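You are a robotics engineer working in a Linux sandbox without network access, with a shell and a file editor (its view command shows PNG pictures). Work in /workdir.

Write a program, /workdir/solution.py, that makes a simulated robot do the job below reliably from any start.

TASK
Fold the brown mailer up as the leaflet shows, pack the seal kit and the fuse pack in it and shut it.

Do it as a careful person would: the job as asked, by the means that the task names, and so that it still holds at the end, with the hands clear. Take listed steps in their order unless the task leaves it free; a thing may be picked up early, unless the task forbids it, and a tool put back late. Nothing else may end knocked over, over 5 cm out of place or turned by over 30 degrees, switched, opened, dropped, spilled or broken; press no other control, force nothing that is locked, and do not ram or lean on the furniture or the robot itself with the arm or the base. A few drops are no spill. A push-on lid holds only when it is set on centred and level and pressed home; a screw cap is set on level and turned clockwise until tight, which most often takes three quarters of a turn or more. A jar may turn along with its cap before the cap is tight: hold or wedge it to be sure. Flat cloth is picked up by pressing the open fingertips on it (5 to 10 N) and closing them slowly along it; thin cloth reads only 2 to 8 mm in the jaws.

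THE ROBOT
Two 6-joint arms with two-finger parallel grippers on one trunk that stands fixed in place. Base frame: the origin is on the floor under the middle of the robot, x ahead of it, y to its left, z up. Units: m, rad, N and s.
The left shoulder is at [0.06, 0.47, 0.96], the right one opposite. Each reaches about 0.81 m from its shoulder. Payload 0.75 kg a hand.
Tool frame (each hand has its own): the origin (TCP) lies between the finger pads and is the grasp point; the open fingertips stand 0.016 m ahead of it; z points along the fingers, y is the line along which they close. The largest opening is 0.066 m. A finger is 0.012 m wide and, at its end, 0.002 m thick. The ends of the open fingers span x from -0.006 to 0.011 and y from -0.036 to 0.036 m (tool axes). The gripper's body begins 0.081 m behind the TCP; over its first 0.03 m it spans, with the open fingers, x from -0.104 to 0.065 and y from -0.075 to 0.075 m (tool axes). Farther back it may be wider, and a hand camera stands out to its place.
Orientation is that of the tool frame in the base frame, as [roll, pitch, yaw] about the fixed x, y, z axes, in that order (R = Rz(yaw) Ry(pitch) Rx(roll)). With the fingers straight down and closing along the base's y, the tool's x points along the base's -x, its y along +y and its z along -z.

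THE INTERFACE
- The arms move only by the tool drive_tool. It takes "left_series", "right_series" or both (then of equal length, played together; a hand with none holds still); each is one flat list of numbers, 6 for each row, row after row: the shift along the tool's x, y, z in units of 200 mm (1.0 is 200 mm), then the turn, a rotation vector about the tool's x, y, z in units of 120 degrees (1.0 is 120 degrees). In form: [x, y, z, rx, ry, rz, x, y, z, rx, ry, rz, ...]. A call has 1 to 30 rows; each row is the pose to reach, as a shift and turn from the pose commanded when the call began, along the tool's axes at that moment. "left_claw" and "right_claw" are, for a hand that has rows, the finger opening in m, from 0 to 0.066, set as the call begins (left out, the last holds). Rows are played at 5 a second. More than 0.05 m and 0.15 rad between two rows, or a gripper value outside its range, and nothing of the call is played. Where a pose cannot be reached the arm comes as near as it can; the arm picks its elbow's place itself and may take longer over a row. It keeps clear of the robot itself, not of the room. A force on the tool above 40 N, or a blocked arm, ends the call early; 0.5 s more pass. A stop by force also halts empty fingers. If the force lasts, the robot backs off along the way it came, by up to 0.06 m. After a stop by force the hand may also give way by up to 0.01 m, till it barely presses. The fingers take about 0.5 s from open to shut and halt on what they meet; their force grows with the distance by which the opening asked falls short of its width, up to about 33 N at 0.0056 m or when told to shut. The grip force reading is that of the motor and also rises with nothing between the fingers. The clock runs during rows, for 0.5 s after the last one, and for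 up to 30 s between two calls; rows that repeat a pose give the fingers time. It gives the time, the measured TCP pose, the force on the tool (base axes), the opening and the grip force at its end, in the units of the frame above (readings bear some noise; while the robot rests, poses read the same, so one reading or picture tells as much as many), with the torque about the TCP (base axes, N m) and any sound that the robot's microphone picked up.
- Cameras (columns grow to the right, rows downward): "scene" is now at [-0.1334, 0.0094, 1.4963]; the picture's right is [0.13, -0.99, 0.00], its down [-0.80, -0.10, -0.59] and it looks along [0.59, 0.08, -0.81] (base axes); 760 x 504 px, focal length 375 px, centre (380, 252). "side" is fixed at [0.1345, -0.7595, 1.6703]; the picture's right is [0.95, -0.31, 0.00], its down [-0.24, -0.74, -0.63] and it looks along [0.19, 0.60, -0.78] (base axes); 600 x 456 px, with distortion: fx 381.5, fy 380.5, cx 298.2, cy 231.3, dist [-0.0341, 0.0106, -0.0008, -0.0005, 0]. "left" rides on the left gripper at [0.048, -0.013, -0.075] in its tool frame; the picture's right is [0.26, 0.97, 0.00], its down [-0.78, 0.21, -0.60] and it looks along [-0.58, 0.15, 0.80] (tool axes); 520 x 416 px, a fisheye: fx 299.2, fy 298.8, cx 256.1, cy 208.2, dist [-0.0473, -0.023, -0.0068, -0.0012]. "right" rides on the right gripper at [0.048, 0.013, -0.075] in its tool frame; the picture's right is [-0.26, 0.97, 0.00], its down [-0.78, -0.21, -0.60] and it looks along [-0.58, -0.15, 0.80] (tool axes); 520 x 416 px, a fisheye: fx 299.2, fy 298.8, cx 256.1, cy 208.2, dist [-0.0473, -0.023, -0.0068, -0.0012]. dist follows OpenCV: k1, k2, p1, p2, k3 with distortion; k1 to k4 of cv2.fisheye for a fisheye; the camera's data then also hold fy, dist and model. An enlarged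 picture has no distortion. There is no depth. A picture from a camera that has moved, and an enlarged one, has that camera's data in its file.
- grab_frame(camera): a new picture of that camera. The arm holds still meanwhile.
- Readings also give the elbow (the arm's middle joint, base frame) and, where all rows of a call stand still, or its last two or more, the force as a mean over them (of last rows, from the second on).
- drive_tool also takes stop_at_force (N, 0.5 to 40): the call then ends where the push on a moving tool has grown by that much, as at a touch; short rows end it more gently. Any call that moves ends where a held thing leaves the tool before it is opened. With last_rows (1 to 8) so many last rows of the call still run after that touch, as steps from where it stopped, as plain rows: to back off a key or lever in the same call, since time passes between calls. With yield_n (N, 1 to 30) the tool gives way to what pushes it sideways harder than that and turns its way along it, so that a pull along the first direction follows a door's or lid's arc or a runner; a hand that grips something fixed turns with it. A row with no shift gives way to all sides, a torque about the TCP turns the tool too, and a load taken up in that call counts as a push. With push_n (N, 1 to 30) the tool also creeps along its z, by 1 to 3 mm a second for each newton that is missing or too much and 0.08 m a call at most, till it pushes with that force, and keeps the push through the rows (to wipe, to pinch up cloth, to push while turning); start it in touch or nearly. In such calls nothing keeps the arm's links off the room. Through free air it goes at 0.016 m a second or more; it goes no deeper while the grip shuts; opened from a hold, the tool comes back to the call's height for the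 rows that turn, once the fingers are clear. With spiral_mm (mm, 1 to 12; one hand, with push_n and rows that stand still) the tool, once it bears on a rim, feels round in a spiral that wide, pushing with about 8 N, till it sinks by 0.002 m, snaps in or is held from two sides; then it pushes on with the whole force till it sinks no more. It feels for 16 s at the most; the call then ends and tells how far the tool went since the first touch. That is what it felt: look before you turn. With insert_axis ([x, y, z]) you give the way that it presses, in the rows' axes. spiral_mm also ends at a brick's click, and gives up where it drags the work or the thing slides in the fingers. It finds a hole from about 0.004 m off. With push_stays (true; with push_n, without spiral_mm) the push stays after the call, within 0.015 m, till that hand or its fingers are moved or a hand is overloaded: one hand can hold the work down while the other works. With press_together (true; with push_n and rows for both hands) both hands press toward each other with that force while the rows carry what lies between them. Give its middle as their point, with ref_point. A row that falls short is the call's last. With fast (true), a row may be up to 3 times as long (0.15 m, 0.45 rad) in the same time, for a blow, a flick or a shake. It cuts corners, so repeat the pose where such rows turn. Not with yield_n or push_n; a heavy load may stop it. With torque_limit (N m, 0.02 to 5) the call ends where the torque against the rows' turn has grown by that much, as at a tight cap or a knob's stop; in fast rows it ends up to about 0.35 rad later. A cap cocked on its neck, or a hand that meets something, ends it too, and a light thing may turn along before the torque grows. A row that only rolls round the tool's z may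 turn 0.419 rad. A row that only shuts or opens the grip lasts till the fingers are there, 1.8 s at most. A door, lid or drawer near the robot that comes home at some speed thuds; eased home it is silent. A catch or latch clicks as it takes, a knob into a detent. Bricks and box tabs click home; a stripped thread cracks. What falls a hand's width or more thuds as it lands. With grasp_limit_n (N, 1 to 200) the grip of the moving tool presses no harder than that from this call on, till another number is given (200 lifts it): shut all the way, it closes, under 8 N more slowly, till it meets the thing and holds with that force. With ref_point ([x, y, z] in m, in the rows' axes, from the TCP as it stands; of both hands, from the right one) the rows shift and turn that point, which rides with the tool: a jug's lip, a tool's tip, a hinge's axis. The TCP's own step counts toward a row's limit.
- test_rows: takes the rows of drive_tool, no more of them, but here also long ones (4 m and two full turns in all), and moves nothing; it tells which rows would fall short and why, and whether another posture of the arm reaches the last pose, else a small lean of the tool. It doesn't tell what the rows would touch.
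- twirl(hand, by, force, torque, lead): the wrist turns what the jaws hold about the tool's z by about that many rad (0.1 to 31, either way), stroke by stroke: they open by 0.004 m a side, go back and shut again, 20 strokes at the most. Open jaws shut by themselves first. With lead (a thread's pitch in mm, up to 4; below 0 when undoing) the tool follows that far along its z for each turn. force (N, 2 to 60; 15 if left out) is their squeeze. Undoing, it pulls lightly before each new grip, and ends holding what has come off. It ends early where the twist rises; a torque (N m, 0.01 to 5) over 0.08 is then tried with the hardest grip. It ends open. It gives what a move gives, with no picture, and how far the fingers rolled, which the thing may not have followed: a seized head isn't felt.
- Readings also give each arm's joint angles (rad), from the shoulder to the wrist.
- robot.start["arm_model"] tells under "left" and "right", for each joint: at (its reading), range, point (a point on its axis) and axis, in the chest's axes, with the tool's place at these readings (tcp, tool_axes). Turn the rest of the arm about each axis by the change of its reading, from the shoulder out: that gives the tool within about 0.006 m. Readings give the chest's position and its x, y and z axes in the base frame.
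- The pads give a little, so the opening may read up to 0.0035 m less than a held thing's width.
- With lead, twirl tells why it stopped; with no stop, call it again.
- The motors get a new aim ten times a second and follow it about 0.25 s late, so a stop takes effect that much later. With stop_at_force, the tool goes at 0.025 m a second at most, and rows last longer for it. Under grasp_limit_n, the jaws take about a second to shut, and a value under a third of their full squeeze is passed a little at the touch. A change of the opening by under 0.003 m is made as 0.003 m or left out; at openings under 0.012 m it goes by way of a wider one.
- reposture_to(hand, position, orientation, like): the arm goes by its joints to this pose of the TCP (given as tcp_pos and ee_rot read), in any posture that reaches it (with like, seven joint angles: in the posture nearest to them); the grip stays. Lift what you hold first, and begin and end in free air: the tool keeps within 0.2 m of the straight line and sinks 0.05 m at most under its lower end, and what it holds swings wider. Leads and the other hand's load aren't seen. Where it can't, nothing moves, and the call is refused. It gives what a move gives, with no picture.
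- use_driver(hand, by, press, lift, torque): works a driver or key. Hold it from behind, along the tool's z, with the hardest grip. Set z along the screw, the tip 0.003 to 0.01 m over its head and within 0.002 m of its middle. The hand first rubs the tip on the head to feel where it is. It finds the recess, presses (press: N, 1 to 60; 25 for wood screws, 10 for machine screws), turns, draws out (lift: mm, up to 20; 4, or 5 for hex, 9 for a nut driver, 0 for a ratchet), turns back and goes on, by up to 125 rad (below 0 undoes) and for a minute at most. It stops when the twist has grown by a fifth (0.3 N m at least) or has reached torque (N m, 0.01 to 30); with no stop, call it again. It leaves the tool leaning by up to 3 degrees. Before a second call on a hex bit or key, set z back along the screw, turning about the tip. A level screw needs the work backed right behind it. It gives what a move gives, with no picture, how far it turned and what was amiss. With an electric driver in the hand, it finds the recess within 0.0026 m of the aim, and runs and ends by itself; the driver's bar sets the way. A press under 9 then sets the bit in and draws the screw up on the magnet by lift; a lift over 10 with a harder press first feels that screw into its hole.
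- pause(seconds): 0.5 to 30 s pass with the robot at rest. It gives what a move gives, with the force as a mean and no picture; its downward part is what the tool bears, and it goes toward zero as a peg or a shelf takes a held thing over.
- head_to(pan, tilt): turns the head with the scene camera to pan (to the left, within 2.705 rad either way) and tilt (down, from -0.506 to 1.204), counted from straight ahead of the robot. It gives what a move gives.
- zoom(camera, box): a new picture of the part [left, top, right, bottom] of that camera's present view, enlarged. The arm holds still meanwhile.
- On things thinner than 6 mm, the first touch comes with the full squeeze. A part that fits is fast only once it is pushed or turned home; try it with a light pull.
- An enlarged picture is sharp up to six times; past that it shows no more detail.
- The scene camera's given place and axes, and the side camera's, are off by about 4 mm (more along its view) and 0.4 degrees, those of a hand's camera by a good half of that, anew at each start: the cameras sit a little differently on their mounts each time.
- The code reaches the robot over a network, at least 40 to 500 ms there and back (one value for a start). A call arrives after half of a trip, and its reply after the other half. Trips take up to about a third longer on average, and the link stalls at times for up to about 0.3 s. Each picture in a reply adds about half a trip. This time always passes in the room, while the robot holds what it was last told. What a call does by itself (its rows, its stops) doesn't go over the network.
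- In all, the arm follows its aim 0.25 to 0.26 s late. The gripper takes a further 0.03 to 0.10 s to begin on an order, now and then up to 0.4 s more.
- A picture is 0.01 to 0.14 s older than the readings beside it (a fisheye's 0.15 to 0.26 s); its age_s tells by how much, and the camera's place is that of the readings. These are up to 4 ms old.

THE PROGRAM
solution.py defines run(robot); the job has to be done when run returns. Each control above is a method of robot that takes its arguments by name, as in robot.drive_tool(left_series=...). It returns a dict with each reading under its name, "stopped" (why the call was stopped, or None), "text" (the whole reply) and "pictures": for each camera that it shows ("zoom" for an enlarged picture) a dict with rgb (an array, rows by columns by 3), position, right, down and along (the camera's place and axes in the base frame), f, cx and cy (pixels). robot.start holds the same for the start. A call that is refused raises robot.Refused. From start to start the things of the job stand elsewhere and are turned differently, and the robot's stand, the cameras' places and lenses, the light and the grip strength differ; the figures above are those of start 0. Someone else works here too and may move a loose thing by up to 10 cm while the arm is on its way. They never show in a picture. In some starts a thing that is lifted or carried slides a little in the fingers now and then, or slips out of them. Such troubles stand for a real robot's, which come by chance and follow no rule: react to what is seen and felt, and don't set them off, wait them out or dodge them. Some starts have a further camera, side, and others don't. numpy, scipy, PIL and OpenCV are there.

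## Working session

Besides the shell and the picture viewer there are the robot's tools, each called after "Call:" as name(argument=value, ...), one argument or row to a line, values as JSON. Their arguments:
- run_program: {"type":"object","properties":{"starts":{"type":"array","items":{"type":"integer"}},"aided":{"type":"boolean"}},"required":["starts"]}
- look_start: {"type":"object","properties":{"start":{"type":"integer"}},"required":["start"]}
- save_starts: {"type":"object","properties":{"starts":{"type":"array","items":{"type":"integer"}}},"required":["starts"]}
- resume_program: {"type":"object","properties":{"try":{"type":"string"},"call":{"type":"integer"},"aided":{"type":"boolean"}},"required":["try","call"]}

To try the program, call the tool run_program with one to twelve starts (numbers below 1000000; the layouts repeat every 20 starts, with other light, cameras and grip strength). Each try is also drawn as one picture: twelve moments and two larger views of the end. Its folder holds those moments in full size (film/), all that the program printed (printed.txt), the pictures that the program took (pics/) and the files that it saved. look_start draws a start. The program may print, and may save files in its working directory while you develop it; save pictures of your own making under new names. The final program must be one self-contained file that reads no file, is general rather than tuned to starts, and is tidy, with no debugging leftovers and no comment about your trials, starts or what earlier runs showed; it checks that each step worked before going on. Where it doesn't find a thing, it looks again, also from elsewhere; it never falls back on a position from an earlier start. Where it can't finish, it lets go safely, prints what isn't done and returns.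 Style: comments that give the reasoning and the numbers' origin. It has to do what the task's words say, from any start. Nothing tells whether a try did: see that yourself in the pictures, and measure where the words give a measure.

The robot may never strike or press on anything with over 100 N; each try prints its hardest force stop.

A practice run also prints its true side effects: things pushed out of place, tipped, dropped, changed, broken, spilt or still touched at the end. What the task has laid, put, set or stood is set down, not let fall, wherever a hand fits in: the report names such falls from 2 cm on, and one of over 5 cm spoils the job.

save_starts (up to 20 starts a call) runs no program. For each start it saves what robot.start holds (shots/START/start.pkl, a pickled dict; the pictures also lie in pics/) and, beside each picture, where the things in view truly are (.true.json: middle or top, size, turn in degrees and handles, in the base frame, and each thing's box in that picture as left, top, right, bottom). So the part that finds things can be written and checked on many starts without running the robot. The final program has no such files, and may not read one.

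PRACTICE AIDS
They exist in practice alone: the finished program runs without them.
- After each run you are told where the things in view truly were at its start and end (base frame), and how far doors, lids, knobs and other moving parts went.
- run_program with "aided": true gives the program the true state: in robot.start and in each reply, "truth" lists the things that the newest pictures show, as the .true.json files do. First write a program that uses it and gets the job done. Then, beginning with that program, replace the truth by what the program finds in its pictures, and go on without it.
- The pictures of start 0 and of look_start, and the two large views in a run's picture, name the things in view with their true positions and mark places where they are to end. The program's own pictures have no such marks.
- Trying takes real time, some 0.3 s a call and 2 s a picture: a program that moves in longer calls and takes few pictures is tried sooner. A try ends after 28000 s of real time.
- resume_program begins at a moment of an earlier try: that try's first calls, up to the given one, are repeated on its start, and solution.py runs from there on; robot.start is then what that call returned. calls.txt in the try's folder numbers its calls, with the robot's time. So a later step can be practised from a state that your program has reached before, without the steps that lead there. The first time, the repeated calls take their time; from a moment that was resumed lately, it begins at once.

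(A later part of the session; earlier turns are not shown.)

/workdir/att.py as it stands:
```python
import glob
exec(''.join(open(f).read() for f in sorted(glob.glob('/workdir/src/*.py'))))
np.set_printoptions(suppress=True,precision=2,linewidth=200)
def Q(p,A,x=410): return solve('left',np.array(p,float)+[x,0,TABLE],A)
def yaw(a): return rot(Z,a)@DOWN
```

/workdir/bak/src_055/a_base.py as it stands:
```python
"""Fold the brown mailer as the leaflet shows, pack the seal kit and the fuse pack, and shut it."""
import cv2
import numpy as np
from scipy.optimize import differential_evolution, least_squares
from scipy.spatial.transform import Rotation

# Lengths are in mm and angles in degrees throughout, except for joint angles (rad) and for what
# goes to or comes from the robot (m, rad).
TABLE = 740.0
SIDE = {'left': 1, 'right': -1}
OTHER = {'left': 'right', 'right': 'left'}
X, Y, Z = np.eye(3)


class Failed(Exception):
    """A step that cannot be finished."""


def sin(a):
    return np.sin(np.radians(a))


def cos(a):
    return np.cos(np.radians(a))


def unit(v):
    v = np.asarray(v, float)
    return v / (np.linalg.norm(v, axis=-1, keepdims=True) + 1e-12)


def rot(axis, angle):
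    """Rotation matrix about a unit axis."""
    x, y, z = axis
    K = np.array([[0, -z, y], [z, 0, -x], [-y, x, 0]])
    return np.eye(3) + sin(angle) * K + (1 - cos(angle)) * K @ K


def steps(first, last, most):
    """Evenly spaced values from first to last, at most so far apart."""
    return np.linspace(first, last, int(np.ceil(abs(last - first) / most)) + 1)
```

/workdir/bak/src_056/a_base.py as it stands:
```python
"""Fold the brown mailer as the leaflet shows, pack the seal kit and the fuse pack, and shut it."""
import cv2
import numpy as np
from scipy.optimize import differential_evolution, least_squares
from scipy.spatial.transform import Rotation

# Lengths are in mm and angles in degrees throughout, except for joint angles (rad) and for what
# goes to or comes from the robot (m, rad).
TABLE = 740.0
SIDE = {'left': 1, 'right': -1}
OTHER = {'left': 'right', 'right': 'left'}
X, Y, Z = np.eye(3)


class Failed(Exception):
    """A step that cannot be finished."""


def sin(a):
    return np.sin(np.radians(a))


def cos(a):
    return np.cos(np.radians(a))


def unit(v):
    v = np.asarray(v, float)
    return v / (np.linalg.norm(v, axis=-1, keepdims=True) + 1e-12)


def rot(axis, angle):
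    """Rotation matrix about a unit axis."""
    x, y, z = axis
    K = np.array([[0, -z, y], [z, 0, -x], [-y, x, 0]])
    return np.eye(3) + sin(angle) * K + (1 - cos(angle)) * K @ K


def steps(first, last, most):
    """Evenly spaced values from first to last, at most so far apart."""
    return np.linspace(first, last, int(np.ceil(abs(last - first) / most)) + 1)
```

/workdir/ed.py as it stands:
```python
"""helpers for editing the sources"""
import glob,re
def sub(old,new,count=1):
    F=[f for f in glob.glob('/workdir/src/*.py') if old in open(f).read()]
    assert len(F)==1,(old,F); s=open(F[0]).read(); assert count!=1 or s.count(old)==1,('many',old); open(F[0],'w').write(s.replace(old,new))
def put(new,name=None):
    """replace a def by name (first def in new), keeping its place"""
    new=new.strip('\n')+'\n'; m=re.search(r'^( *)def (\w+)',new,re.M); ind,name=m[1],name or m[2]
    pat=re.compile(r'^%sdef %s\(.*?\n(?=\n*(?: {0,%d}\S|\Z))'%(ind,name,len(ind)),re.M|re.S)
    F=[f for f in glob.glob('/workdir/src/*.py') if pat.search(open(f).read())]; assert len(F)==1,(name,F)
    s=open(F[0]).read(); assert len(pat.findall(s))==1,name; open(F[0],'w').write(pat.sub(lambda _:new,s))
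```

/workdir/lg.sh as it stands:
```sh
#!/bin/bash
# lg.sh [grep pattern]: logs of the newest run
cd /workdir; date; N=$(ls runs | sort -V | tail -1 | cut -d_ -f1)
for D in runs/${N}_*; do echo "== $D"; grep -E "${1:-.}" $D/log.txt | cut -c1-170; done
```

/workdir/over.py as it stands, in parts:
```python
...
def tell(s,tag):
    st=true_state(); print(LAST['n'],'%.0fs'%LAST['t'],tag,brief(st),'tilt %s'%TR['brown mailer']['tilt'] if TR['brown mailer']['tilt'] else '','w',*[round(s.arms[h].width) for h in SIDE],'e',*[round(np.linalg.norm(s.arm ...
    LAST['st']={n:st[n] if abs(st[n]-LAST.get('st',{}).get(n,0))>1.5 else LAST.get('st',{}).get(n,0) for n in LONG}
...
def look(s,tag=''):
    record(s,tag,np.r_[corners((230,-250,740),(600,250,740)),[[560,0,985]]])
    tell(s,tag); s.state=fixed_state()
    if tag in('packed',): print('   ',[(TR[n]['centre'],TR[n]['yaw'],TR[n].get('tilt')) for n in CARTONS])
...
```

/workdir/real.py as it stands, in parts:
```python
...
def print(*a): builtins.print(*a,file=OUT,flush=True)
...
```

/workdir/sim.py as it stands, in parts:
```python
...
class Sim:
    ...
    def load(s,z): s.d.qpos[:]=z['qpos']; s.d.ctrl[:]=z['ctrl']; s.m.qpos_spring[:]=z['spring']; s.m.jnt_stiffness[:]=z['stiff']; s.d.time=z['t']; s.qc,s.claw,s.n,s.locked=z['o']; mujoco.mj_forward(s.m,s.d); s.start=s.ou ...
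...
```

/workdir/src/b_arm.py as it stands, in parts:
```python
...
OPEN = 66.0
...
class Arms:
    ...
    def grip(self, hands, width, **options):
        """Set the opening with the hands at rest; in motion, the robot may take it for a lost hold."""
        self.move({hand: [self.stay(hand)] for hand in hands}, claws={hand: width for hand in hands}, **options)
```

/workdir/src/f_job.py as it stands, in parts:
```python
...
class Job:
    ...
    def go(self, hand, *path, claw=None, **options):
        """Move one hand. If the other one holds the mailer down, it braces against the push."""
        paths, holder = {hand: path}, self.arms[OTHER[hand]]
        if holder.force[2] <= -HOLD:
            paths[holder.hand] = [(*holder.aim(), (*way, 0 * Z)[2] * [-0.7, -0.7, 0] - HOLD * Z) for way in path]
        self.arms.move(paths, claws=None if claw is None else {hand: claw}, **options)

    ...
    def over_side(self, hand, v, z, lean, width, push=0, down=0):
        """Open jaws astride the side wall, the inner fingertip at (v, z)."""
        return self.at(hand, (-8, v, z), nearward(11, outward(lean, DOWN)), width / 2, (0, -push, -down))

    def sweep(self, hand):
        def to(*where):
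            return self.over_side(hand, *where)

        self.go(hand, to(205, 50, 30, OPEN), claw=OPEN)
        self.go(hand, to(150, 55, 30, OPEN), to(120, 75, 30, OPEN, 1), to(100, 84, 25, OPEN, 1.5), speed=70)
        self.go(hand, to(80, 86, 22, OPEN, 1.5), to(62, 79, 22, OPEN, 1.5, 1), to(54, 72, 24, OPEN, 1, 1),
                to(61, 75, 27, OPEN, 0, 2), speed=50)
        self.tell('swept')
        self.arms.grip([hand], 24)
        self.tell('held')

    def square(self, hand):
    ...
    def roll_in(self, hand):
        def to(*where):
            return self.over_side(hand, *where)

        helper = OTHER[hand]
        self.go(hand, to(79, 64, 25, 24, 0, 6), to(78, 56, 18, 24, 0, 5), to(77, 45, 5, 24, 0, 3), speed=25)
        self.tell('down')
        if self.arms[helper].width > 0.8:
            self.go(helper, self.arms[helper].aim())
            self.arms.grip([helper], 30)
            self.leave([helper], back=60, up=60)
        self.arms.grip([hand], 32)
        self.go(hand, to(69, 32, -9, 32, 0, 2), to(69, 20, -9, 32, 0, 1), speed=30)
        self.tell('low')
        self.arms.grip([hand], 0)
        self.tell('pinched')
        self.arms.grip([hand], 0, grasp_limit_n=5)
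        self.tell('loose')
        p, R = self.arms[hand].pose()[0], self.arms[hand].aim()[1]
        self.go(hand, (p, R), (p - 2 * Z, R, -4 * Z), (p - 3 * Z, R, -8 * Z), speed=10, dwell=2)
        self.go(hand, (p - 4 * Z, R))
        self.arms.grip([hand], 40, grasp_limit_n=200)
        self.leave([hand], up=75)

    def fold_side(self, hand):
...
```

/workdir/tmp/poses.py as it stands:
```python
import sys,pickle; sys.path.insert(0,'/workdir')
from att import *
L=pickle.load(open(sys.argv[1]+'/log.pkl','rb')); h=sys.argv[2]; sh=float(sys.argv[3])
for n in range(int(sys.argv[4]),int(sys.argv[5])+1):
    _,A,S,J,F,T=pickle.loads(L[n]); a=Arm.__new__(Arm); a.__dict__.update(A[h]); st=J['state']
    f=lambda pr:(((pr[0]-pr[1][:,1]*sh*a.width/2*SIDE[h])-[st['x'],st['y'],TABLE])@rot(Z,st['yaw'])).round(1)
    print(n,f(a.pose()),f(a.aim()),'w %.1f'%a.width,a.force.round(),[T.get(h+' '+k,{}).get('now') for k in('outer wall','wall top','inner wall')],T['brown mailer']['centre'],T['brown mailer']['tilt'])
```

```bash
cd /workdir; sed -i "s/,T\['brown mailer'\]\['centre'\]/,[T.get(k,{}).get('now') for k in('back wall','front wall',h+' back ear',h+' front ear')],T['brown mailer']['centre']/" tmp/poses.py; python tmp/poses.py runs/065_start8 right 1 210 223 | cut -d']' -f1,4-; python tmp/poses.py runs/056_start4 right 1 209 218| cut -d']' -f1,4-;  python tmp/poses.py runs/065_start8 left 1 173 187| cut -d']' -f1,4-
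```

```text
210 [  -0.8 -213.6  107.2] [90.4, 1.4, 21.5] [89.7, 89.2, 89.0, 100.7] [0.419, -0.007, 0.741] 0
211 [  -8.3 -206.1   48.9] [46.7, 1.4, 21.5] [89.7, 89.2, 89.0, 100.7] [0.419, -0.007, 0.741] 0
212 [ -9.1 -99.   83.3] [88.5, 1.4, 21.5] [89.7, 89.2, 89.4, 100.7] [0.419, -0.007, 0.741] 0
213 [ -8. -59.  77.] [86.9, 39.0, 47.7] [89.7, 89.2, 89.3, 100.7] [0.419, -0.007, 0.741] 0
214 [ -6.4 -79.4  67.7] [88.6, 42.4, 65.5] [89.7, 89.2, 89.5, 100.7] [0.419, -0.007, 0.741] 0
215 [ -6.4 -80.9  67. ] [87.3, 44.1, 66.6] [89.7, 89.2, 89.3, 100.7] [0.419, -0.007, 0.741] 0
216 [ -6.  -81.7  67. ] [86.5, 44.9, 66.8] [89.7, 89.2, 89.3, 100.7] [0.419, -0.007, 0.741] 0
217 [ -6.2 -81.8  66.9] [86.4, 45.3, 67.1] [89.7, 89.2, 89.3, 100.7] [0.419, -0.007, 0.741] 0
218 [ -6.2 -81.8  66.9] [86.3, 45.4, 67.1] [89.7, 89.2, 89.3, 100.7] [0.419, -0.007, 0.741] 0
219 [-10.7 -77.5  40.9] [87.9, 66.0, 87.9] [89.7, 89.5, 89.4, 89.4] [0.419, -0.007, 0.741] 0
220 [-10.7 -73.   40.7] [87.1, 63.0, 84.1] [89.7, 89.5, 89.3, 89.4] [0.419, -0.007, 0.741] 0
221 [-12.2 -72.9  13.6] [88.7, 65.3, 97.2] [89.7, 89.5, 89.5, 89.9] [0.419, -0.007, 0.741] 0
222 [-11.  -82.2  15.5] [90.4, 68.1, 111.9] [89.7, 89.5, 90.0, 90.0] [0.421, 0.001, 0.742] 0
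223 [-10.9 -81.9  15.5] [90.4, 68.0, 111.9] [89.7, 89.5, 90.0, 90.0] [0.421, 0.001, 0.742] 0
209 [  -0.5 -214.6  107.8] [90.4, 1.4, 20.8] [88.7, 89.5, 91.4, 100.3] [0.419, -0.009, 0.741] 0
210 [  -7.2 -206.1   49.4] [46.5, 1.4, 20.8] [88.7, 89.5, 91.4, 100.3] [0.419, -0.009, 0.741] 0
211 [ -8.7 -98.6  85.7] [89.0, 1.5, 20.8] [88.7, 89.5, 91.4, 100.3] [0.419, -0.009, 0.741] 0
212 [ -6.4 -53.   69.5] [90.5, 49.6, 43.8] [88.7, 89.5, 92.8, 100.3] [0.419, -0.009, 0.741] 0
213 [ -6.8 -56.1  64.4] [87.3, 55.8, 46.9] [88.7, 89.5, 91.4, 100.3] [0.419, -0.009, 0.741] 0
214 [ -7.  -56.   64.2] [87.4, 56.2, 46.9] [88.7, 89.5, 91.4, 100.3] [0.419, -0.009, 0.741] 0
215 [ -7.  -56.   64.1] [87.4, 56.4, 46.9] [88.7, 89.5, 91.4, 100.3] [0.419, -0.009, 0.741] 0
216 [ -9.  -55.5  28.5] [89.7, 92.2, 45.6] [88.7, 89.5, 91.4, 95.5] [0.419, -0.009, 0.741] 0
217 [ -8.8 -64.1  29.8] [90.4, 98.9, 50.8] [88.7, 89.5, 91.4, 92.1] [0.421, -0.004, 0.741] 0
218 [ -9.8 -66.3  22.5] [90.3, 99.1, 57.5] [88.7, 89.5, 91.2, 92.1] [0.421, -0.004, 0.741] 0
173 [-3.9 79.1 71. ] [87.3, 51.8, 43.5] [68.7, 90.8, 90.1, 89.4] [0.414, -0.002, 0.741] 0
174 [-3.8 79.1 71. ] [87.2, 51.9, 43.4] [68.7, 90.7, 89.4, 89.4] [0.414, -0.002, 0.741] 0
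175 [-10.4  75.3  44.2] [88.7, 96.1, 49.9] [68.7, 89.7, 89.5, 89.4] [0.414, -0.002, 0.741] 0
176 [-10.6  75.4  44. ] [88.8, 97.8, 48.4] [68.7, 89.7, 89.5, 89.5] [0.415, -0.001, 0.742] 0
177 [-9.8 76.1 43.4] [88.8, 97.9, 49.8] [68.7, 89.7, 89.5, 89.5] [0.416, -0.001, 0.741] 0
178 [-9.8 75.9 43.6] [88.8, 97.9, 49.1] [90.0, 89.7, 89.5, 89.5] [0.416, -0.001, 0.741] 0
179 [-10.   71.2  44.1] [88.5, 96.6, 42.6] [89.9, 89.6, 89.4, 89.4] [0.416, -0.001, 0.741] 0
180 [-9.5 72.4 18.2] [89.4, 98.5, 60.3] [89.8, 89.6, 89.5, 89.5] [0.416, 0.0, 0.741] 0
181 [-7.4 83.2 20.3] [90.4, 69.4, 110.6] [89.7, 89.6, 90.0, 90.0] [0.419, -0.008, 0.742] 0
182 [-7.6 82.7 20. ] [90.4, 70.6, 109.5] [89.7, 89.6, 90.0, 90.0] [0.419, -0.008, 0.741] 0
183 [-8.  82.9 13.3] [90.4, 80.2, 100.1] [89.7, 89.6, 90.0, 90.0] [0.419, -0.008, 0.741] 0
184 [-8.7 83.6 13. ] [90.4, 80.2, 100.1] [89.7, 89.6, 90.0, 90.0] [0.419, -0.007, 0.742] 0
185 [-7.6 70.7 11. ] [89.6, 80.3, 98.9] [89.7, 89.6, 89.5, 89.5] [0.419, -0.007, 0.741] 0
186 [-22.2 306.7 164.7] [89.6, 80.3, 98.9] [89.7, 89.6, 89.5, 89.5] [0.419, -0.007, 0.741] 0
187 [-19.8 313.1 164.7] [89.6, 80.3, 98.9] [89.7, 89.6, 89.5, 89.5] [0.419, -0.007, 0.741] 0
```

```bash
cd /workdir; python - <<'E'
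import sys,pickle
from att import *
for D,hs in(('runs/065_start8',{'left':(186,213,214,215,216,218,219),'right':(178,199,213,214,215,216,227)}),('runs/056_start4',{'left':(185,215,),'right':(224,)}),('runs/063_start8',{'right':(187,188,189,190)})):
  L=pickle.load(open(D+'/log.pkl','rb'))
  for h,ns in hs.items():
    for n in ns:
      q=pickle.loads(L[n])[1][h]['reading']; c=pickle.loads(L[n-1])[1][h]['command']; print(D[5:8],h,n,(q*1000).round(),((c-q)*1000).round())
E
```

```text
065 left 186 [ -559.   112.  1923.   268.  1173. -1117.] [ -3. -25.   3.   1.  -3. -10.]
065 left 213 [-849.  853. 1276. -152.  826. 1837.] [ 2. 28. 18.  2.  5.  0.]
065 left 214 [-849.  854. 1276. -152.  826. 1836.] [ 3. 28. 18.  2.  5.  1.]
065 left 215 [-849.  854. 1276. -154.  826. 1840.] [ 2. 27. 19.  4.  4. -3.]
065 left 216 [-848.  853. 1277. -152.  826. 1839.] [ 2. 28. 18.  2.  5. -2.]
065 left 218 [-301.   16. 2050. -244.  980. 2113.] [  5. -29.   6.  -8.  -1.   4.]
065 left 219 [-300.   14. 2053. -245.  978. 2113.] [  4. -27.   3.  -7.   1.   4.]
065 right 178 [  -12.   103.  2209.   972.  1052. -2156.] [ -6. -29.   2.   3.   0.   5.]
065 right 199 [ -54.   85. 2312. 1158. 1023. -305.] [ -9. -20.  -3.  -3.   9.   1.]
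065 right 213 [ 732.  505. 1812.  576.  402.  195.] [ -6. -26.   2.  -2.   2.  -0.]
065 right 214 [ 728.  501. 1823.  599.  395.  178.] [ -2. -22.  -9. -25.   9.  16.]
065 right 215 [ 726.  501. 1821.  583.  403.  192.] [ -0. -23.  -6.  -9.   1.   3.]
065 right 216 [ 724.  502. 1819.  580.  408.  193.] [  2. -23.  -4.  -6.  -4.   2.]
065 right 227 [ 610.   95. 1957. -307. 1093. 1144.] [ -5. -29.  -2.   6.  -1.  -0.]
056 left 185 [ -597.    90.  1957.   296.  1096. -1085.] [ -2. -24.  -1.   4.   0.  -5.]
056 left 215 [-332.  -21. 2095. -218.  889. 2154.] [  2. -22.  -2.   1.   4.  -0.]
056 right 224 [ 584.   95. 1948. -289. 1129. 1153.] [  1. -23.  -0.  -3.  -5.   5.]
063 right 187 [  -16.    97.  2215.   979.  1043. -2170.] [ -1. -29.   3.   2.  -1.   8.]
063 right 188 [  -15.    96.  2215.   977.  1041. -2168.] [ -2. -29.   3.   4.   0.   6.]
063 right 189 [  -16.    93.  2216.   976.  1043. -2162.] [ -1. -26.   2.   6.  -1.  -1.]
063 right 190 [  -16.    93.  2216.   976.  1043. -2162.] [ -1. -26.   2.   6.  -1.  -1.]
```

```bash
cd /workdir; python - <<'E'
from ed import *
put('''
    def sweep(self, hand):
        def to(*where):
            return self.over_side(hand, *where)

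        self.go(hand, to(205, 50, 30, OPEN), claw=OPEN)
        self.go(hand, to(150, 55, 30, OPEN), to(120, 75, 32, OPEN, 1), to(100, 84, 35, OPEN, 1.5), speed=70)
        self.go(hand, to(80, 88, 38, OPEN, 1.5), to(66, 87, 40, OPEN, 1, 1), speed=45)
        self.tell('swept')
        self.arms.grip([hand], 20)
        self.tell('held')
''')
sub('''        self.go(hand, to(79, 64, 25, 24, 0, 6), to(78, 56, 18, 24, 0, 5), to(77, 45, 5, 24, 0, 3), speed=25)
''','''        self.go(hand, to(84.5, 66, 38, 20, 0, 6), speed=20)
        self.tell('66')
        self.go(hand, to(83.5, 55, 32, 20, 0, 7), speed=20)
        self.tell('55')
        self.go(hand, to(80.5, 48, 12, 20, 0, 4), speed=20)
''')
E
cat > tmp/x.py <<'E'
h='left'; j.sweep(h); j.square('right'); j.roll_in(h); j.look('locked'); j.fold_side('right')
E
python real.py stay=056_start8:160 tmp/x.py
```

```text
(no output)
```

Call:
resume_program(
  try="056_start8",
  call=160,
  aided=true,
)

```text
start 8: the program ran to its end; ended at 532 s after 72 calls; force stops 0; side effects: none; picture: runs/066_start8/film.png
truly, at the start (base frame, m): brown mailer middle [0.254, -0.029, 0.741], turned -66.0 degrees; seal kit middle [0.517, 0.317, 0.749], turned 60.0 degrees; brown mailer inside top [0.257, -0.027, 0.743], turned -66.0 degrees; fuse pack middle [0.529, -0.331, 0.749], turned 45.0 degrees; brown mailer left back ear middle [0.287, 0.118, 0.741], turned to 0.0 degrees (shut 90.0, open 0.0); brown mailer left lid wing middle [0.374, 0.145, 0.741], turned to 0.0 degrees (shut 90.0, open 0.0); brown mailer back wall middle [0.337, 0.008, 0.741], turned to -0.0 degrees (shut 90.0, open 0.0); brown mailer lid middle [0.418, 0.043, 0.741], turned to -0.0 degrees (shut 90.0, open 0.0);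 brown mailer right wall top middle [0.32, -0.18, 0.741], turned to 0.0 degrees (shut 90.0, open 0.0); brown mailer right outer wall middle [0.306, -0.148, 0.741], turned to -0.0 degrees (shut 90.0, open 0.0); brown mailer left outer wall middle [0.201, 0.09, 0.741], turned to -0.0 degrees (shut 90.0, open 0.0); brown mailer right inner wall middle [0.333, -0.211, 0.741], turned to 0.0 degrees (shut 90.0, open 0.0); brown mailer left wall top middle [0.187, 0.122, 0.741], turned to 0.0 degrees (shut 90.0, open 0.0); brown mailer right back ear middle [0.384, -0.104, 0.741], turned to 0.0 degrees (shut 90.0, open 0.0); brown mailer right front ear middle [0.221, -0.176, 0.741], turned to -0.0 degrees (shut 90.0, open 0.0); brown mailer tuck flap middle [0.496, 0.077, 0.741], turned to -0.0 degrees (shut 90.0, open 0.0)
truly, at the end (base frame, m): brown mailer middle [0.421, -0.045, 0.741], turned -86.0 degrees; seal kit middle [0.421, 0.399, 0.749], turned 91.0 degrees; brown mailer inside top [0.425, -0.045, 0.743], turned -86.0 degrees; fuse pack middle [0.424, -0.393, 0.749], turned 90.0 degrees; brown mailer right wall top middle [0.431, -0.182, 0.794], turned to 32.1 degrees (shut 90.0, open 0.0); brown mailer right inner wall middle [0.429, -0.153, 0.807], turned to 78.0 degrees (shut 90.0, open 0.0); brown mailer right lid wing middle [0.51, -0.149, 0.859], turned to 0.7 degrees (shut 90.0, open 0.0); brown mailer right outer wall middle [0.43, -0.162, 0.766], turned to 51.7 degrees (shut 90.0, open 0.0); brown mailer right front ear middle [0.395, -0.142, 0.772], turned to 89.3 degrees (shut 90.0, open 0.0); brown mailer right back ear middle [0.461, -0.137, 0.772], turned to 89.1 degrees (shut 90.0, open 0.0); brown mailer left lid wing middle [0.494, 0.071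, 0.859], turned to 0.0 degrees (shut 90.0, open 0.0); brown mailer left wall top middle [0.414, 0.05, 0.805], turned to 79.9 degrees (shut 90.0, open 0.0); brown mailer front wall middle [0.362, -0.049, 0.773], turned to 89.5 degrees (shut 90.0, open 0.0); brown mailer lid middle [0.502, -0.039, 0.858], turned to -20.2 degrees (shut 90.0, open 0.0); brown mailer left outer wall middle [0.414, 0.053, 0.773], turned to 89.6 degrees (shut 90.0, open 0.0); brown mailer tuck flap middle [0.533, -0.037, 0.937], turned to -0.0 degrees (shut 90.0, open 0.0)
truly, parts that move: brown mailer left back ear turns from 90 (shut) to 0 (open) degrees: 0 at the start, 0 to 111.3 on the way, 89.5 at the end; brown mailer left lid wing turns from 90 (shut) to 0 (open) degrees: 0 at the start, 0 to 0 on the way, 0 at the end; brown mailer back wall turns from 90 (shut) to 0 (open) degrees: -0 at the start, -0 to 90 on the way, 88.7 at the end; brown mailer lid turns from 90 (shut) to 0 (open) degrees: -0 at the start, -20.6 to -0 on the way, -20.2 at the end; brown mailer right wall top turns from 90 (shut) to 0 (open) degrees: 0 at the start, -0.6 to 60.2 on the way, 32.1 at the end; brown mailer right outer wall turns from 90 (shut) to 0 (open) degrees: -0 at the start, -0 to 90.6 on the way, 51.7 at the end; brown mailer left outer wall turns from 90 (shut) to 0 (open) degrees: -0 at the start, -0 to 98 on the way, 89.6 at the end; brown mailer right inner wall turns from 90 (shut) to 0 (open) degrees: 0 at the start, 0 to 137.4 on the way, 78 at the end
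```

```bash
cd /workdir; ./lg.sh
```

```text
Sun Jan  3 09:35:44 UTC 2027
== runs/066_start8
165 383s swept 415 -1 0.0 | front=71 back=68 lid=-21 lfe=118 lbe=111 lo=98 lt=20 li=25 rfe=-9 rbe=-9  w 66 0 e 6 4
166 384s held 415 -1 0.0 | lfe=105 lbe=105 lo=95 lt=37 li=27  w 21 0 e 5 4
170 394s pulled 415 -2 -0.6 | front=87 lfe=91 lbe=97 lo=90 lt=46 li=25  w 21 2 e 4 2
176 404s pulled 416 -3 -0.3 | front=92 lbe=90 li=22  w 21 2 e 4 3
177 406s 66 416 -3 -0.3 | lfe=89 lo=86 lt=76  w 21 2 e 6 3
178 407s 55 416 -3 -0.3 | lt=91 li=37  w 20 2 e 8 3
179 408s down 416 -3 -0.3 | lo=89 lt=98 li=50  w 20 2 e 2 3
184 418s low 416 -2 0.0 | back=88 li=59  w 32 30 e 2 2
185 420s pinched 419 -8 0.5 | lo=90 lt=73 li=107  w 11 30 e 4 2
186 421s loose 419 -8 0.5 | lt=75  w 11 30 e 4 2
  > 187 heard click, click
191 429s locked 419 -8 0.9 | lt=80 li=99  w 40 30 e 3 2
197 452s ear 419 -8 0.9 | rbe=155  w 0 0 e 2 2
201 466s ear 419 -9 0.9 | front=89 rfe=172 rbe=90  w 0 0 e 2 4
204 471s ears 419 -9 0.9 | rfe=101  w 0 0 e 2 3
206 476s   z -0.1 419 -9 0.9 |   w 0 66 e 2 2
207 478s   met [ 0.  -1.2  0.2] 419 -8 0.9 |   w 0 66 e 2 1
209 486s pried 419 -9 0.9 | ri=20  w 0 66 e 2 1
214 498s free 419 -8 0.9 | ro=90 ri=21  w 0 40 e 2 2
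217 505s swept 419 -8 0.9 | rt=18 ri=45  w 0 66 e 2 4
218 506s held 419 -8 0.9 | rbe=94 rt=20 ri=62  w 0 22 e 2 2
221 514s 66 420 -7 0.9 | rbe=90 ro=88 rt=23 ri=102  w 0 21 e 3 4
222 515s 55 419 -7 0.9 | rfe=90 ro=90 rt=18 ri=133 tilt 3 w 0 20 e 3 4
223 516s down 418 -9 0.6 | ri=136  w 0 19 e 3 5
225 520s low 418 -8 0.6 |   w 0 32 e 3 2
226 523s pinched 422 0 0.5 | rt=57 ri=123  w 0 10 e 3 3
227 524s loose 421 1 0.5 | rt=59 ri=120  w 0 11 e 3 2
232 532s locked 421 -45 4.1 | ro=52 rt=32 ri=78  w 0 40 e 3 2
```

```bash
cd /workdir && ls && wc -l src/*.py && cat src/a_base.py src/b_arm.py
```

```text
att.py
bak
dev.py
dry.py
e1.py
e2.py
ed.py
err.py
fit0.py
ident.py
kin.py
last.sh
lg.sh
lib0.py
lib1.py
loc.py
mont.py
over.py
pics
real.py
runs
setst.py
shots
sim.py
solution.py
src
start0
tmp
   45 src/a_base.py
  217 src/b_arm.py
   57 src/c_mailer.py
  122 src/d_view.py
  154 src/e_sight.py
  458 src/f_job.py
 1053 total
"""Fold the brown mailer as the leaflet shows, pack the seal kit and the fuse pack, and shut it."""
import re

import cv2
import numpy as np
from scipy.optimize import differential_evolution, least_squares
from scipy.spatial.transform import Rotation

# Lengths are in mm and angles in degrees throughout, except for joint angles (rad) and for what
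# goes to or comes from the robot (m, rad).
TABLE = 740.0
SIDE = {'left': 1, 'right': -1}
OTHER = {'left': 'right', 'right': 'left'}
X, Y, Z = np.eye(3)


class Failed(Exception):
    """A step that cannot be finished."""


def sin(a):
    return np.sin(np.radians(a))


def cos(a):
    return np.cos(np.radians(a))


def unit(v):
    v = np.asarray(v, float)
    return v / (np.linalg.norm(v, axis=-1, keepdims=True) + 1e-12)


def rot(axis, angle):
    """Rotation matrix about a unit axis."""
    x, y, z = axis
    K = np.array([[0, -z, y], [z, 0, -x], [-y, x, 0]])
    return np.eye(3) + sin(angle) * K + (1 - cos(angle)) * K @ K


def steps(first, last, most):
    """Evenly spaced values from first to last, at most so far apart."""
    return np.linspace(first, last, int(np.ceil(abs(last - first) / most)) + 1)


# ---------------------------------------------------------------------------------------------
# The arms
# ---------------------------------------------------------------------------------------------
# Link lengths as in robot.start["arm_model"]. Poses are those of the point between the
# fingertips, which stands TIP ahead of the TCP, since all folding is done with the very tips.
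UPPER_X, UPPER_Z, FOREARM, HAND, TIP = 59.55, 300.0, 300.0, 216.0, 16.0
Q_MIN = np.array([-3.05, -1.81, 0.27, -3.05, -1.83, -3.05])
Q_MAX = np.array([3.05, 1.21, 3.05, 3.05, 2.18, 3.05])
SHORTFALL = np.array([0, 0, 0, 0, 0, 0.3])  # a little less roll leaves the fingertips in place
OPEN = 66.0
ROWS_PER_S = 5
DOWN = np.diag([-1.0, 1.0, -1.0])
# The joints, identified from command minus reading: the lag from dry friction (rad), the sag
# (rad for each mm of the hand's lever about the joint) and the stiffness (N mm/rad).
FRICTION = np.array([2.7, 14.0, 6.0, 2.5, 3.0, 2.5]) * 1e-3
SAG = np.array([0, 41, 27, 65, 35, 0]) * 1e-6
STIFFNESS = np.array([65, 250, 250, 40, 55, 20]) * 1e3


def shoulder(hand):
    return np.array([60.0, 470.0 * SIDE[hand], 960.0])


def chain(hand, q):
    """Fingertip position, tool axes, and each joint's axis and a point on it."""
    a = np.degrees(q)
    waist = rot(Z, a[0])
    elbow = shoulder(hand) + waist @ rot(Y, a[1]) @ [UPPER_X, 0, UPPER_Z]
    fore = waist @ rot(Y, a[1] + a[2]) @ rot(Z, a[3])
    wrist = elbow + FOREARM * fore[:, 2]
    R = fore @ rot(Y, a[4]) @ rot(Z, a[5])
    axes = np.array([Z, waist[:, 1], waist[:, 1], fore[:, 2], fore[:, 1], R[:, 2]])
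    points = np.array([shoulder(hand), shoulder(hand), elbow, wrist, wrist, wrist])
    return wrist + HAND * R[:, 2], R, axes, points


def solve(hand, p, R, near=None):
    """Joint angles for a pose, elbow up; with near, the wrist posture closest to those angles."""
    d = p - HAND * R[:, 2] - shoulder(hand)
    upper, bent, reach = np.hypot(UPPER_X, UPPER_Z), np.arctan2(UPPER_X, UPPER_Z), np.linalg.norm(d)
    rise = np.arccos(np.clip((upper**2 + reach**2 - FOREARM**2) / (2 * upper * reach), -1, 1))
    bend = np.arccos(np.clip((reach**2 - upper**2 - FOREARM**2) / (2 * upper * FOREARM), -1, 1))
    arm = [np.arctan2(d[1], d[0]), np.arctan2(np.hypot(d[0], d[1]), d[2]) - rise - bent, bend + bent]
    M = (rot(Z, np.degrees(arm[0])) @ rot(Y, np.degrees(arm[1] + arm[2]))).T @ R
    both = [np.array(arm + [np.arctan2(s * M[1, 2], s * M[0, 2]), s * np.arccos(np.clip(M[2, 2], -1, 1)),
                            np.arctan2(s * M[2, 1], -s * M[2, 0])]) for s in (1, -1)]
    if near is None:
        return both[0]
    return near + min(((q - near + np.pi) % (2 * np.pi) - np.pi for q in both), key=lambda d: abs(d).sum())


def step_between(hand, first, last):
    """The TCP's shift and turn from one set of joint angles to another, in the first one's tool axes."""
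    (p0, R0), (p, R) = chain(hand, first)[:2], chain(hand, last)[:2]
    return (p - p0 - TIP * (R[:, 2] - R0[:, 2])) @ R0, Rotation.from_matrix(R0.T @ R).as_rotvec(degrees=True)


class Arm:
    """One arm's state. Its joints truly stand a constant offset from their readings, and its
    base a constant shift from where it is said to be."""

    def __init__(self, hand, reply):
        self.hand = hand
        self.offset, self.shift = np.zeros(6), np.zeros(3)
        self.sense = np.zeros(6)
        self.read(reply)
        self.adopt(self.reading)

    def read(self, reply):
        s = -SIDE[self.hand]
        rough = np.array(reply[self.hand + '_joint angles'])[[0, 1, 3, 4, 5, 6]] * [s, 1, 1, s, 1, s]
        R = Rotation.from_euler('xyz', reply[self.hand + '_ee_rot']).as_matrix()
        self.reading = solve(self.hand, 1000 * np.array(reply[self.hand + '_tcp_pos']) + TIP * R[:, 2], R, rough)
        self.width = 1000 * reply[self.hand + '_gripper_width']

    def adopt(self, command):
        """Take over a command that the robot has set by itself."""
        self.command, self.goal, self.force = command, self.reading, np.zeros(3)

    def forward(self, q):
        p, R = chain(self.hand, q + self.offset)[:2]
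        return p + self.shift, R

    def inverse(self, p, R, near=None):
        return solve(self.hand, p - self.shift, R, near) - self.offset

    def pose(self):
        return self.forward(self.reading)

    def aim(self):
        return self.forward(self.goal)

    def holding(self, q, force=np.zeros(3)):
        """The command that holds the soft joints at q and has the fingertips push with a force."""
        tip, R, axes, points = chain(self.hand, q)
        lever = np.cross(axes, points[3] + 100 * R[:, 2] - points)[:, 2]
        return q + SAG * lever + np.cross(axes, tip - points) @ force / STIFFNESS

    def lead(self, q, force):
        """That command, and so much more as to overcome the friction on the way there."""
        self.sense = np.clip(self.sense + (q - self.goal) / 0.001, -1, 1)
        self.goal, self.force = q, force
        return self.holding(q, force) + FRICTION * self.sense


class Arms:
    """Moves the fingertips through true poses, making up for offsets, friction and sag."""

    def __init__(self, robot):
        self.robot = robot
        self.arm = {hand: Arm(hand, robot.start) for hand in SIDE}
        self.clicks = 0

    def __getitem__(self, hand):
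        return self.arm[hand]

    def note(self, reply):
        for arm in self.arm.values():
            arm.read(reply)
        self.clicks += str(reply.get('heard')).count('click')
        return reply

    def wait(self, seconds):
        self.note(self.robot.pause(seconds=seconds))

    def reposture(self, hand, p, R):
        """Go to a pose by the robot's own path; this also makes its command known exactly."""
        q, s = solve(hand, p, R), -SIDE[hand]
        self.note(self.robot.reposture_to(
            hand=hand, position=((p - TIP * R[:, 2]) / 1000).tolist(),
            orientation=Rotation.from_matrix(R).as_euler('xyz').tolist(),
            like=np.insert(q * [s, 1, 1, s, 1, s], 2, 0).tolist()))
        self.arm[hand].adopt(q)

    def plan(self, paths, speed, swing):
        """Rows of (joint angles, force) for each hand, through its waypoints (p, R[, force])."""
        rows = {hand: [(self.arm[hand].goal, self.arm[hand].force)] for hand in paths}
        count = max(map(len, paths.values()))
        for i in range(count):
            legs, n = {}, 1
            for hand, path in paths.items():
                p, R, force = (*path[min(i, len(path) - 1)], np.zeros(3))[:3]
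                q0, force0 = rows[hand][-1]
                p0, R0 = self.arm[hand].forward(q0)
                turn, dq = Rotation.from_matrix(R0.T @ R).as_rotvec(), self.arm[hand].inverse(p, R) - q0
                legs[hand] = p0, p - p0, R0, turn, q0, dq, force0, force - force0
                n = max(n, np.linalg.norm(p - p0) * ROWS_PER_S / speed, np.linalg.norm(force - force0) / 6,
                        abs(dq).max() / 0.25 if i in swing else np.linalg.norm(turn) / 0.12)
            n = int(np.ceil(n - 1e-3))
            times = [(k + 1) / n for k in range(n)]
            if i == count - 1 and speed > 45:
                times[-1:] = [1 - 0.25 / n, 1]  # ease in, or the soft joints overshoot
            for hand, (p0, dp, R0, turn, q0, dq, force0, dforce) in legs.items():
                for t in times:
                    R = R0 @ Rotation.from_rotvec(turn * t).as_matrix()
                    q = q0 + dq * t if i in swing else self.arm[hand].inverse(p0 + dp * t, R, rows[hand][-1][0])
                    within = np.clip(q, Q_MIN, Q_MAX)
                    if (abs(q - within) > SHORTFALL).any():
                        raise Failed('a pose is out of the %s arm\'s reach' % hand + str((i, q.round(2))))
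                    rows[hand].append((within, force0 + dforce * t))
        return {hand: r[1:] for hand, r in rows.items()}

    def move(self, paths, speed=120, swing=(), claws=None, dwell=0, laden=False, **options):
        """Follow the waypoints in straight lines; the legs listed in swing go by the joints."""
        rows = self.plan(paths, speed, swing)
        idle = {hand: arm.command for hand, arm in self.arm.items()}
        wanted = [dict(idle, **{hand: self.arm[hand].lead(*step) for hand, step in zip(rows, row)})
                  for row in zip(*(r + r[-1:] * dwell for r in rows.values()))]
        options.update({hand + '_claw': width / 1000 for hand, width in (claws or {}).items()}, fast=bool(swing))
        hands = list(rows)
        while wanted:
            wanted = self.shorten(wanted, bool(swing))
            reply = self.play(wanted[:30], hands, options)
            if any('out of reach' in key for key in reply):
                raise Failed('an arm fell short of its pose')
            done = 30
            if reply['stopped']:
                # Any stop makes both arms hold where they are. Card that slides out from
                # between open jaws counts as a lost hold, which is no reason to give up.
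                harmless = 'left the tool' in reply['stopped'] and not laden
                for arm in self.arm.values():
                    arm.command = arm.holding(arm.reading)
                    if not harmless:
                        arm.adopt(arm.command)
                if not harmless:
                    raise Failed(reply['stopped'])
                row = re.search(r'row (\d+)', reply['stopped'])
                done, hands = max(1, int(row[1]) - 1) if row else 29, list(SIDE)
                wanted.append(wanted[-1])
            wanted = wanted[done:]

    def shorten(self, wanted, fast):
        """Split up commands: a row may go 50 mm and 8.6 degrees, a fast one farther."""
        commands = [{hand: arm.command for hand, arm in self.arm.items()}]
        for new in wanted:
            last = commands[-1]
            size = np.max([np.linalg.norm(step_between(hand, last[hand], new[hand]), axis=1) for hand in SIDE], axis=0)
            parts = steps(0, 1, 1 / max(1, *size / ((80, 18) if fast else (48, 8))))[1:]
            commands += [{hand: last[hand] + t * (new[hand] - last[hand]) for hand in SIDE} for t in parts]
        return commands[1:]

    def play(self, commands, hands, options):
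        series = {}
        for hand in hands:
            rows = [step_between(hand, self.arm[hand].command, command[hand]) for command in commands]
            series[hand + '_series'] = (np.array(rows) / [[200], [120]]).ravel().tolist()
            self.arm[hand].command = commands[-1][hand]
        return self.note(self.robot.drive_tool(**series, **options))

    def stay(self, hand):
        return (*self.arm[hand].aim(), self.arm[hand].force)

    def grip(self, hands, width, **options):
        """Set the opening with the hands at rest; in motion, the robot may take it for a lost hold."""
        self.move({hand: [self.stay(hand)] for hand in hands}, claws={hand: width for hand in hands}, **options)
```

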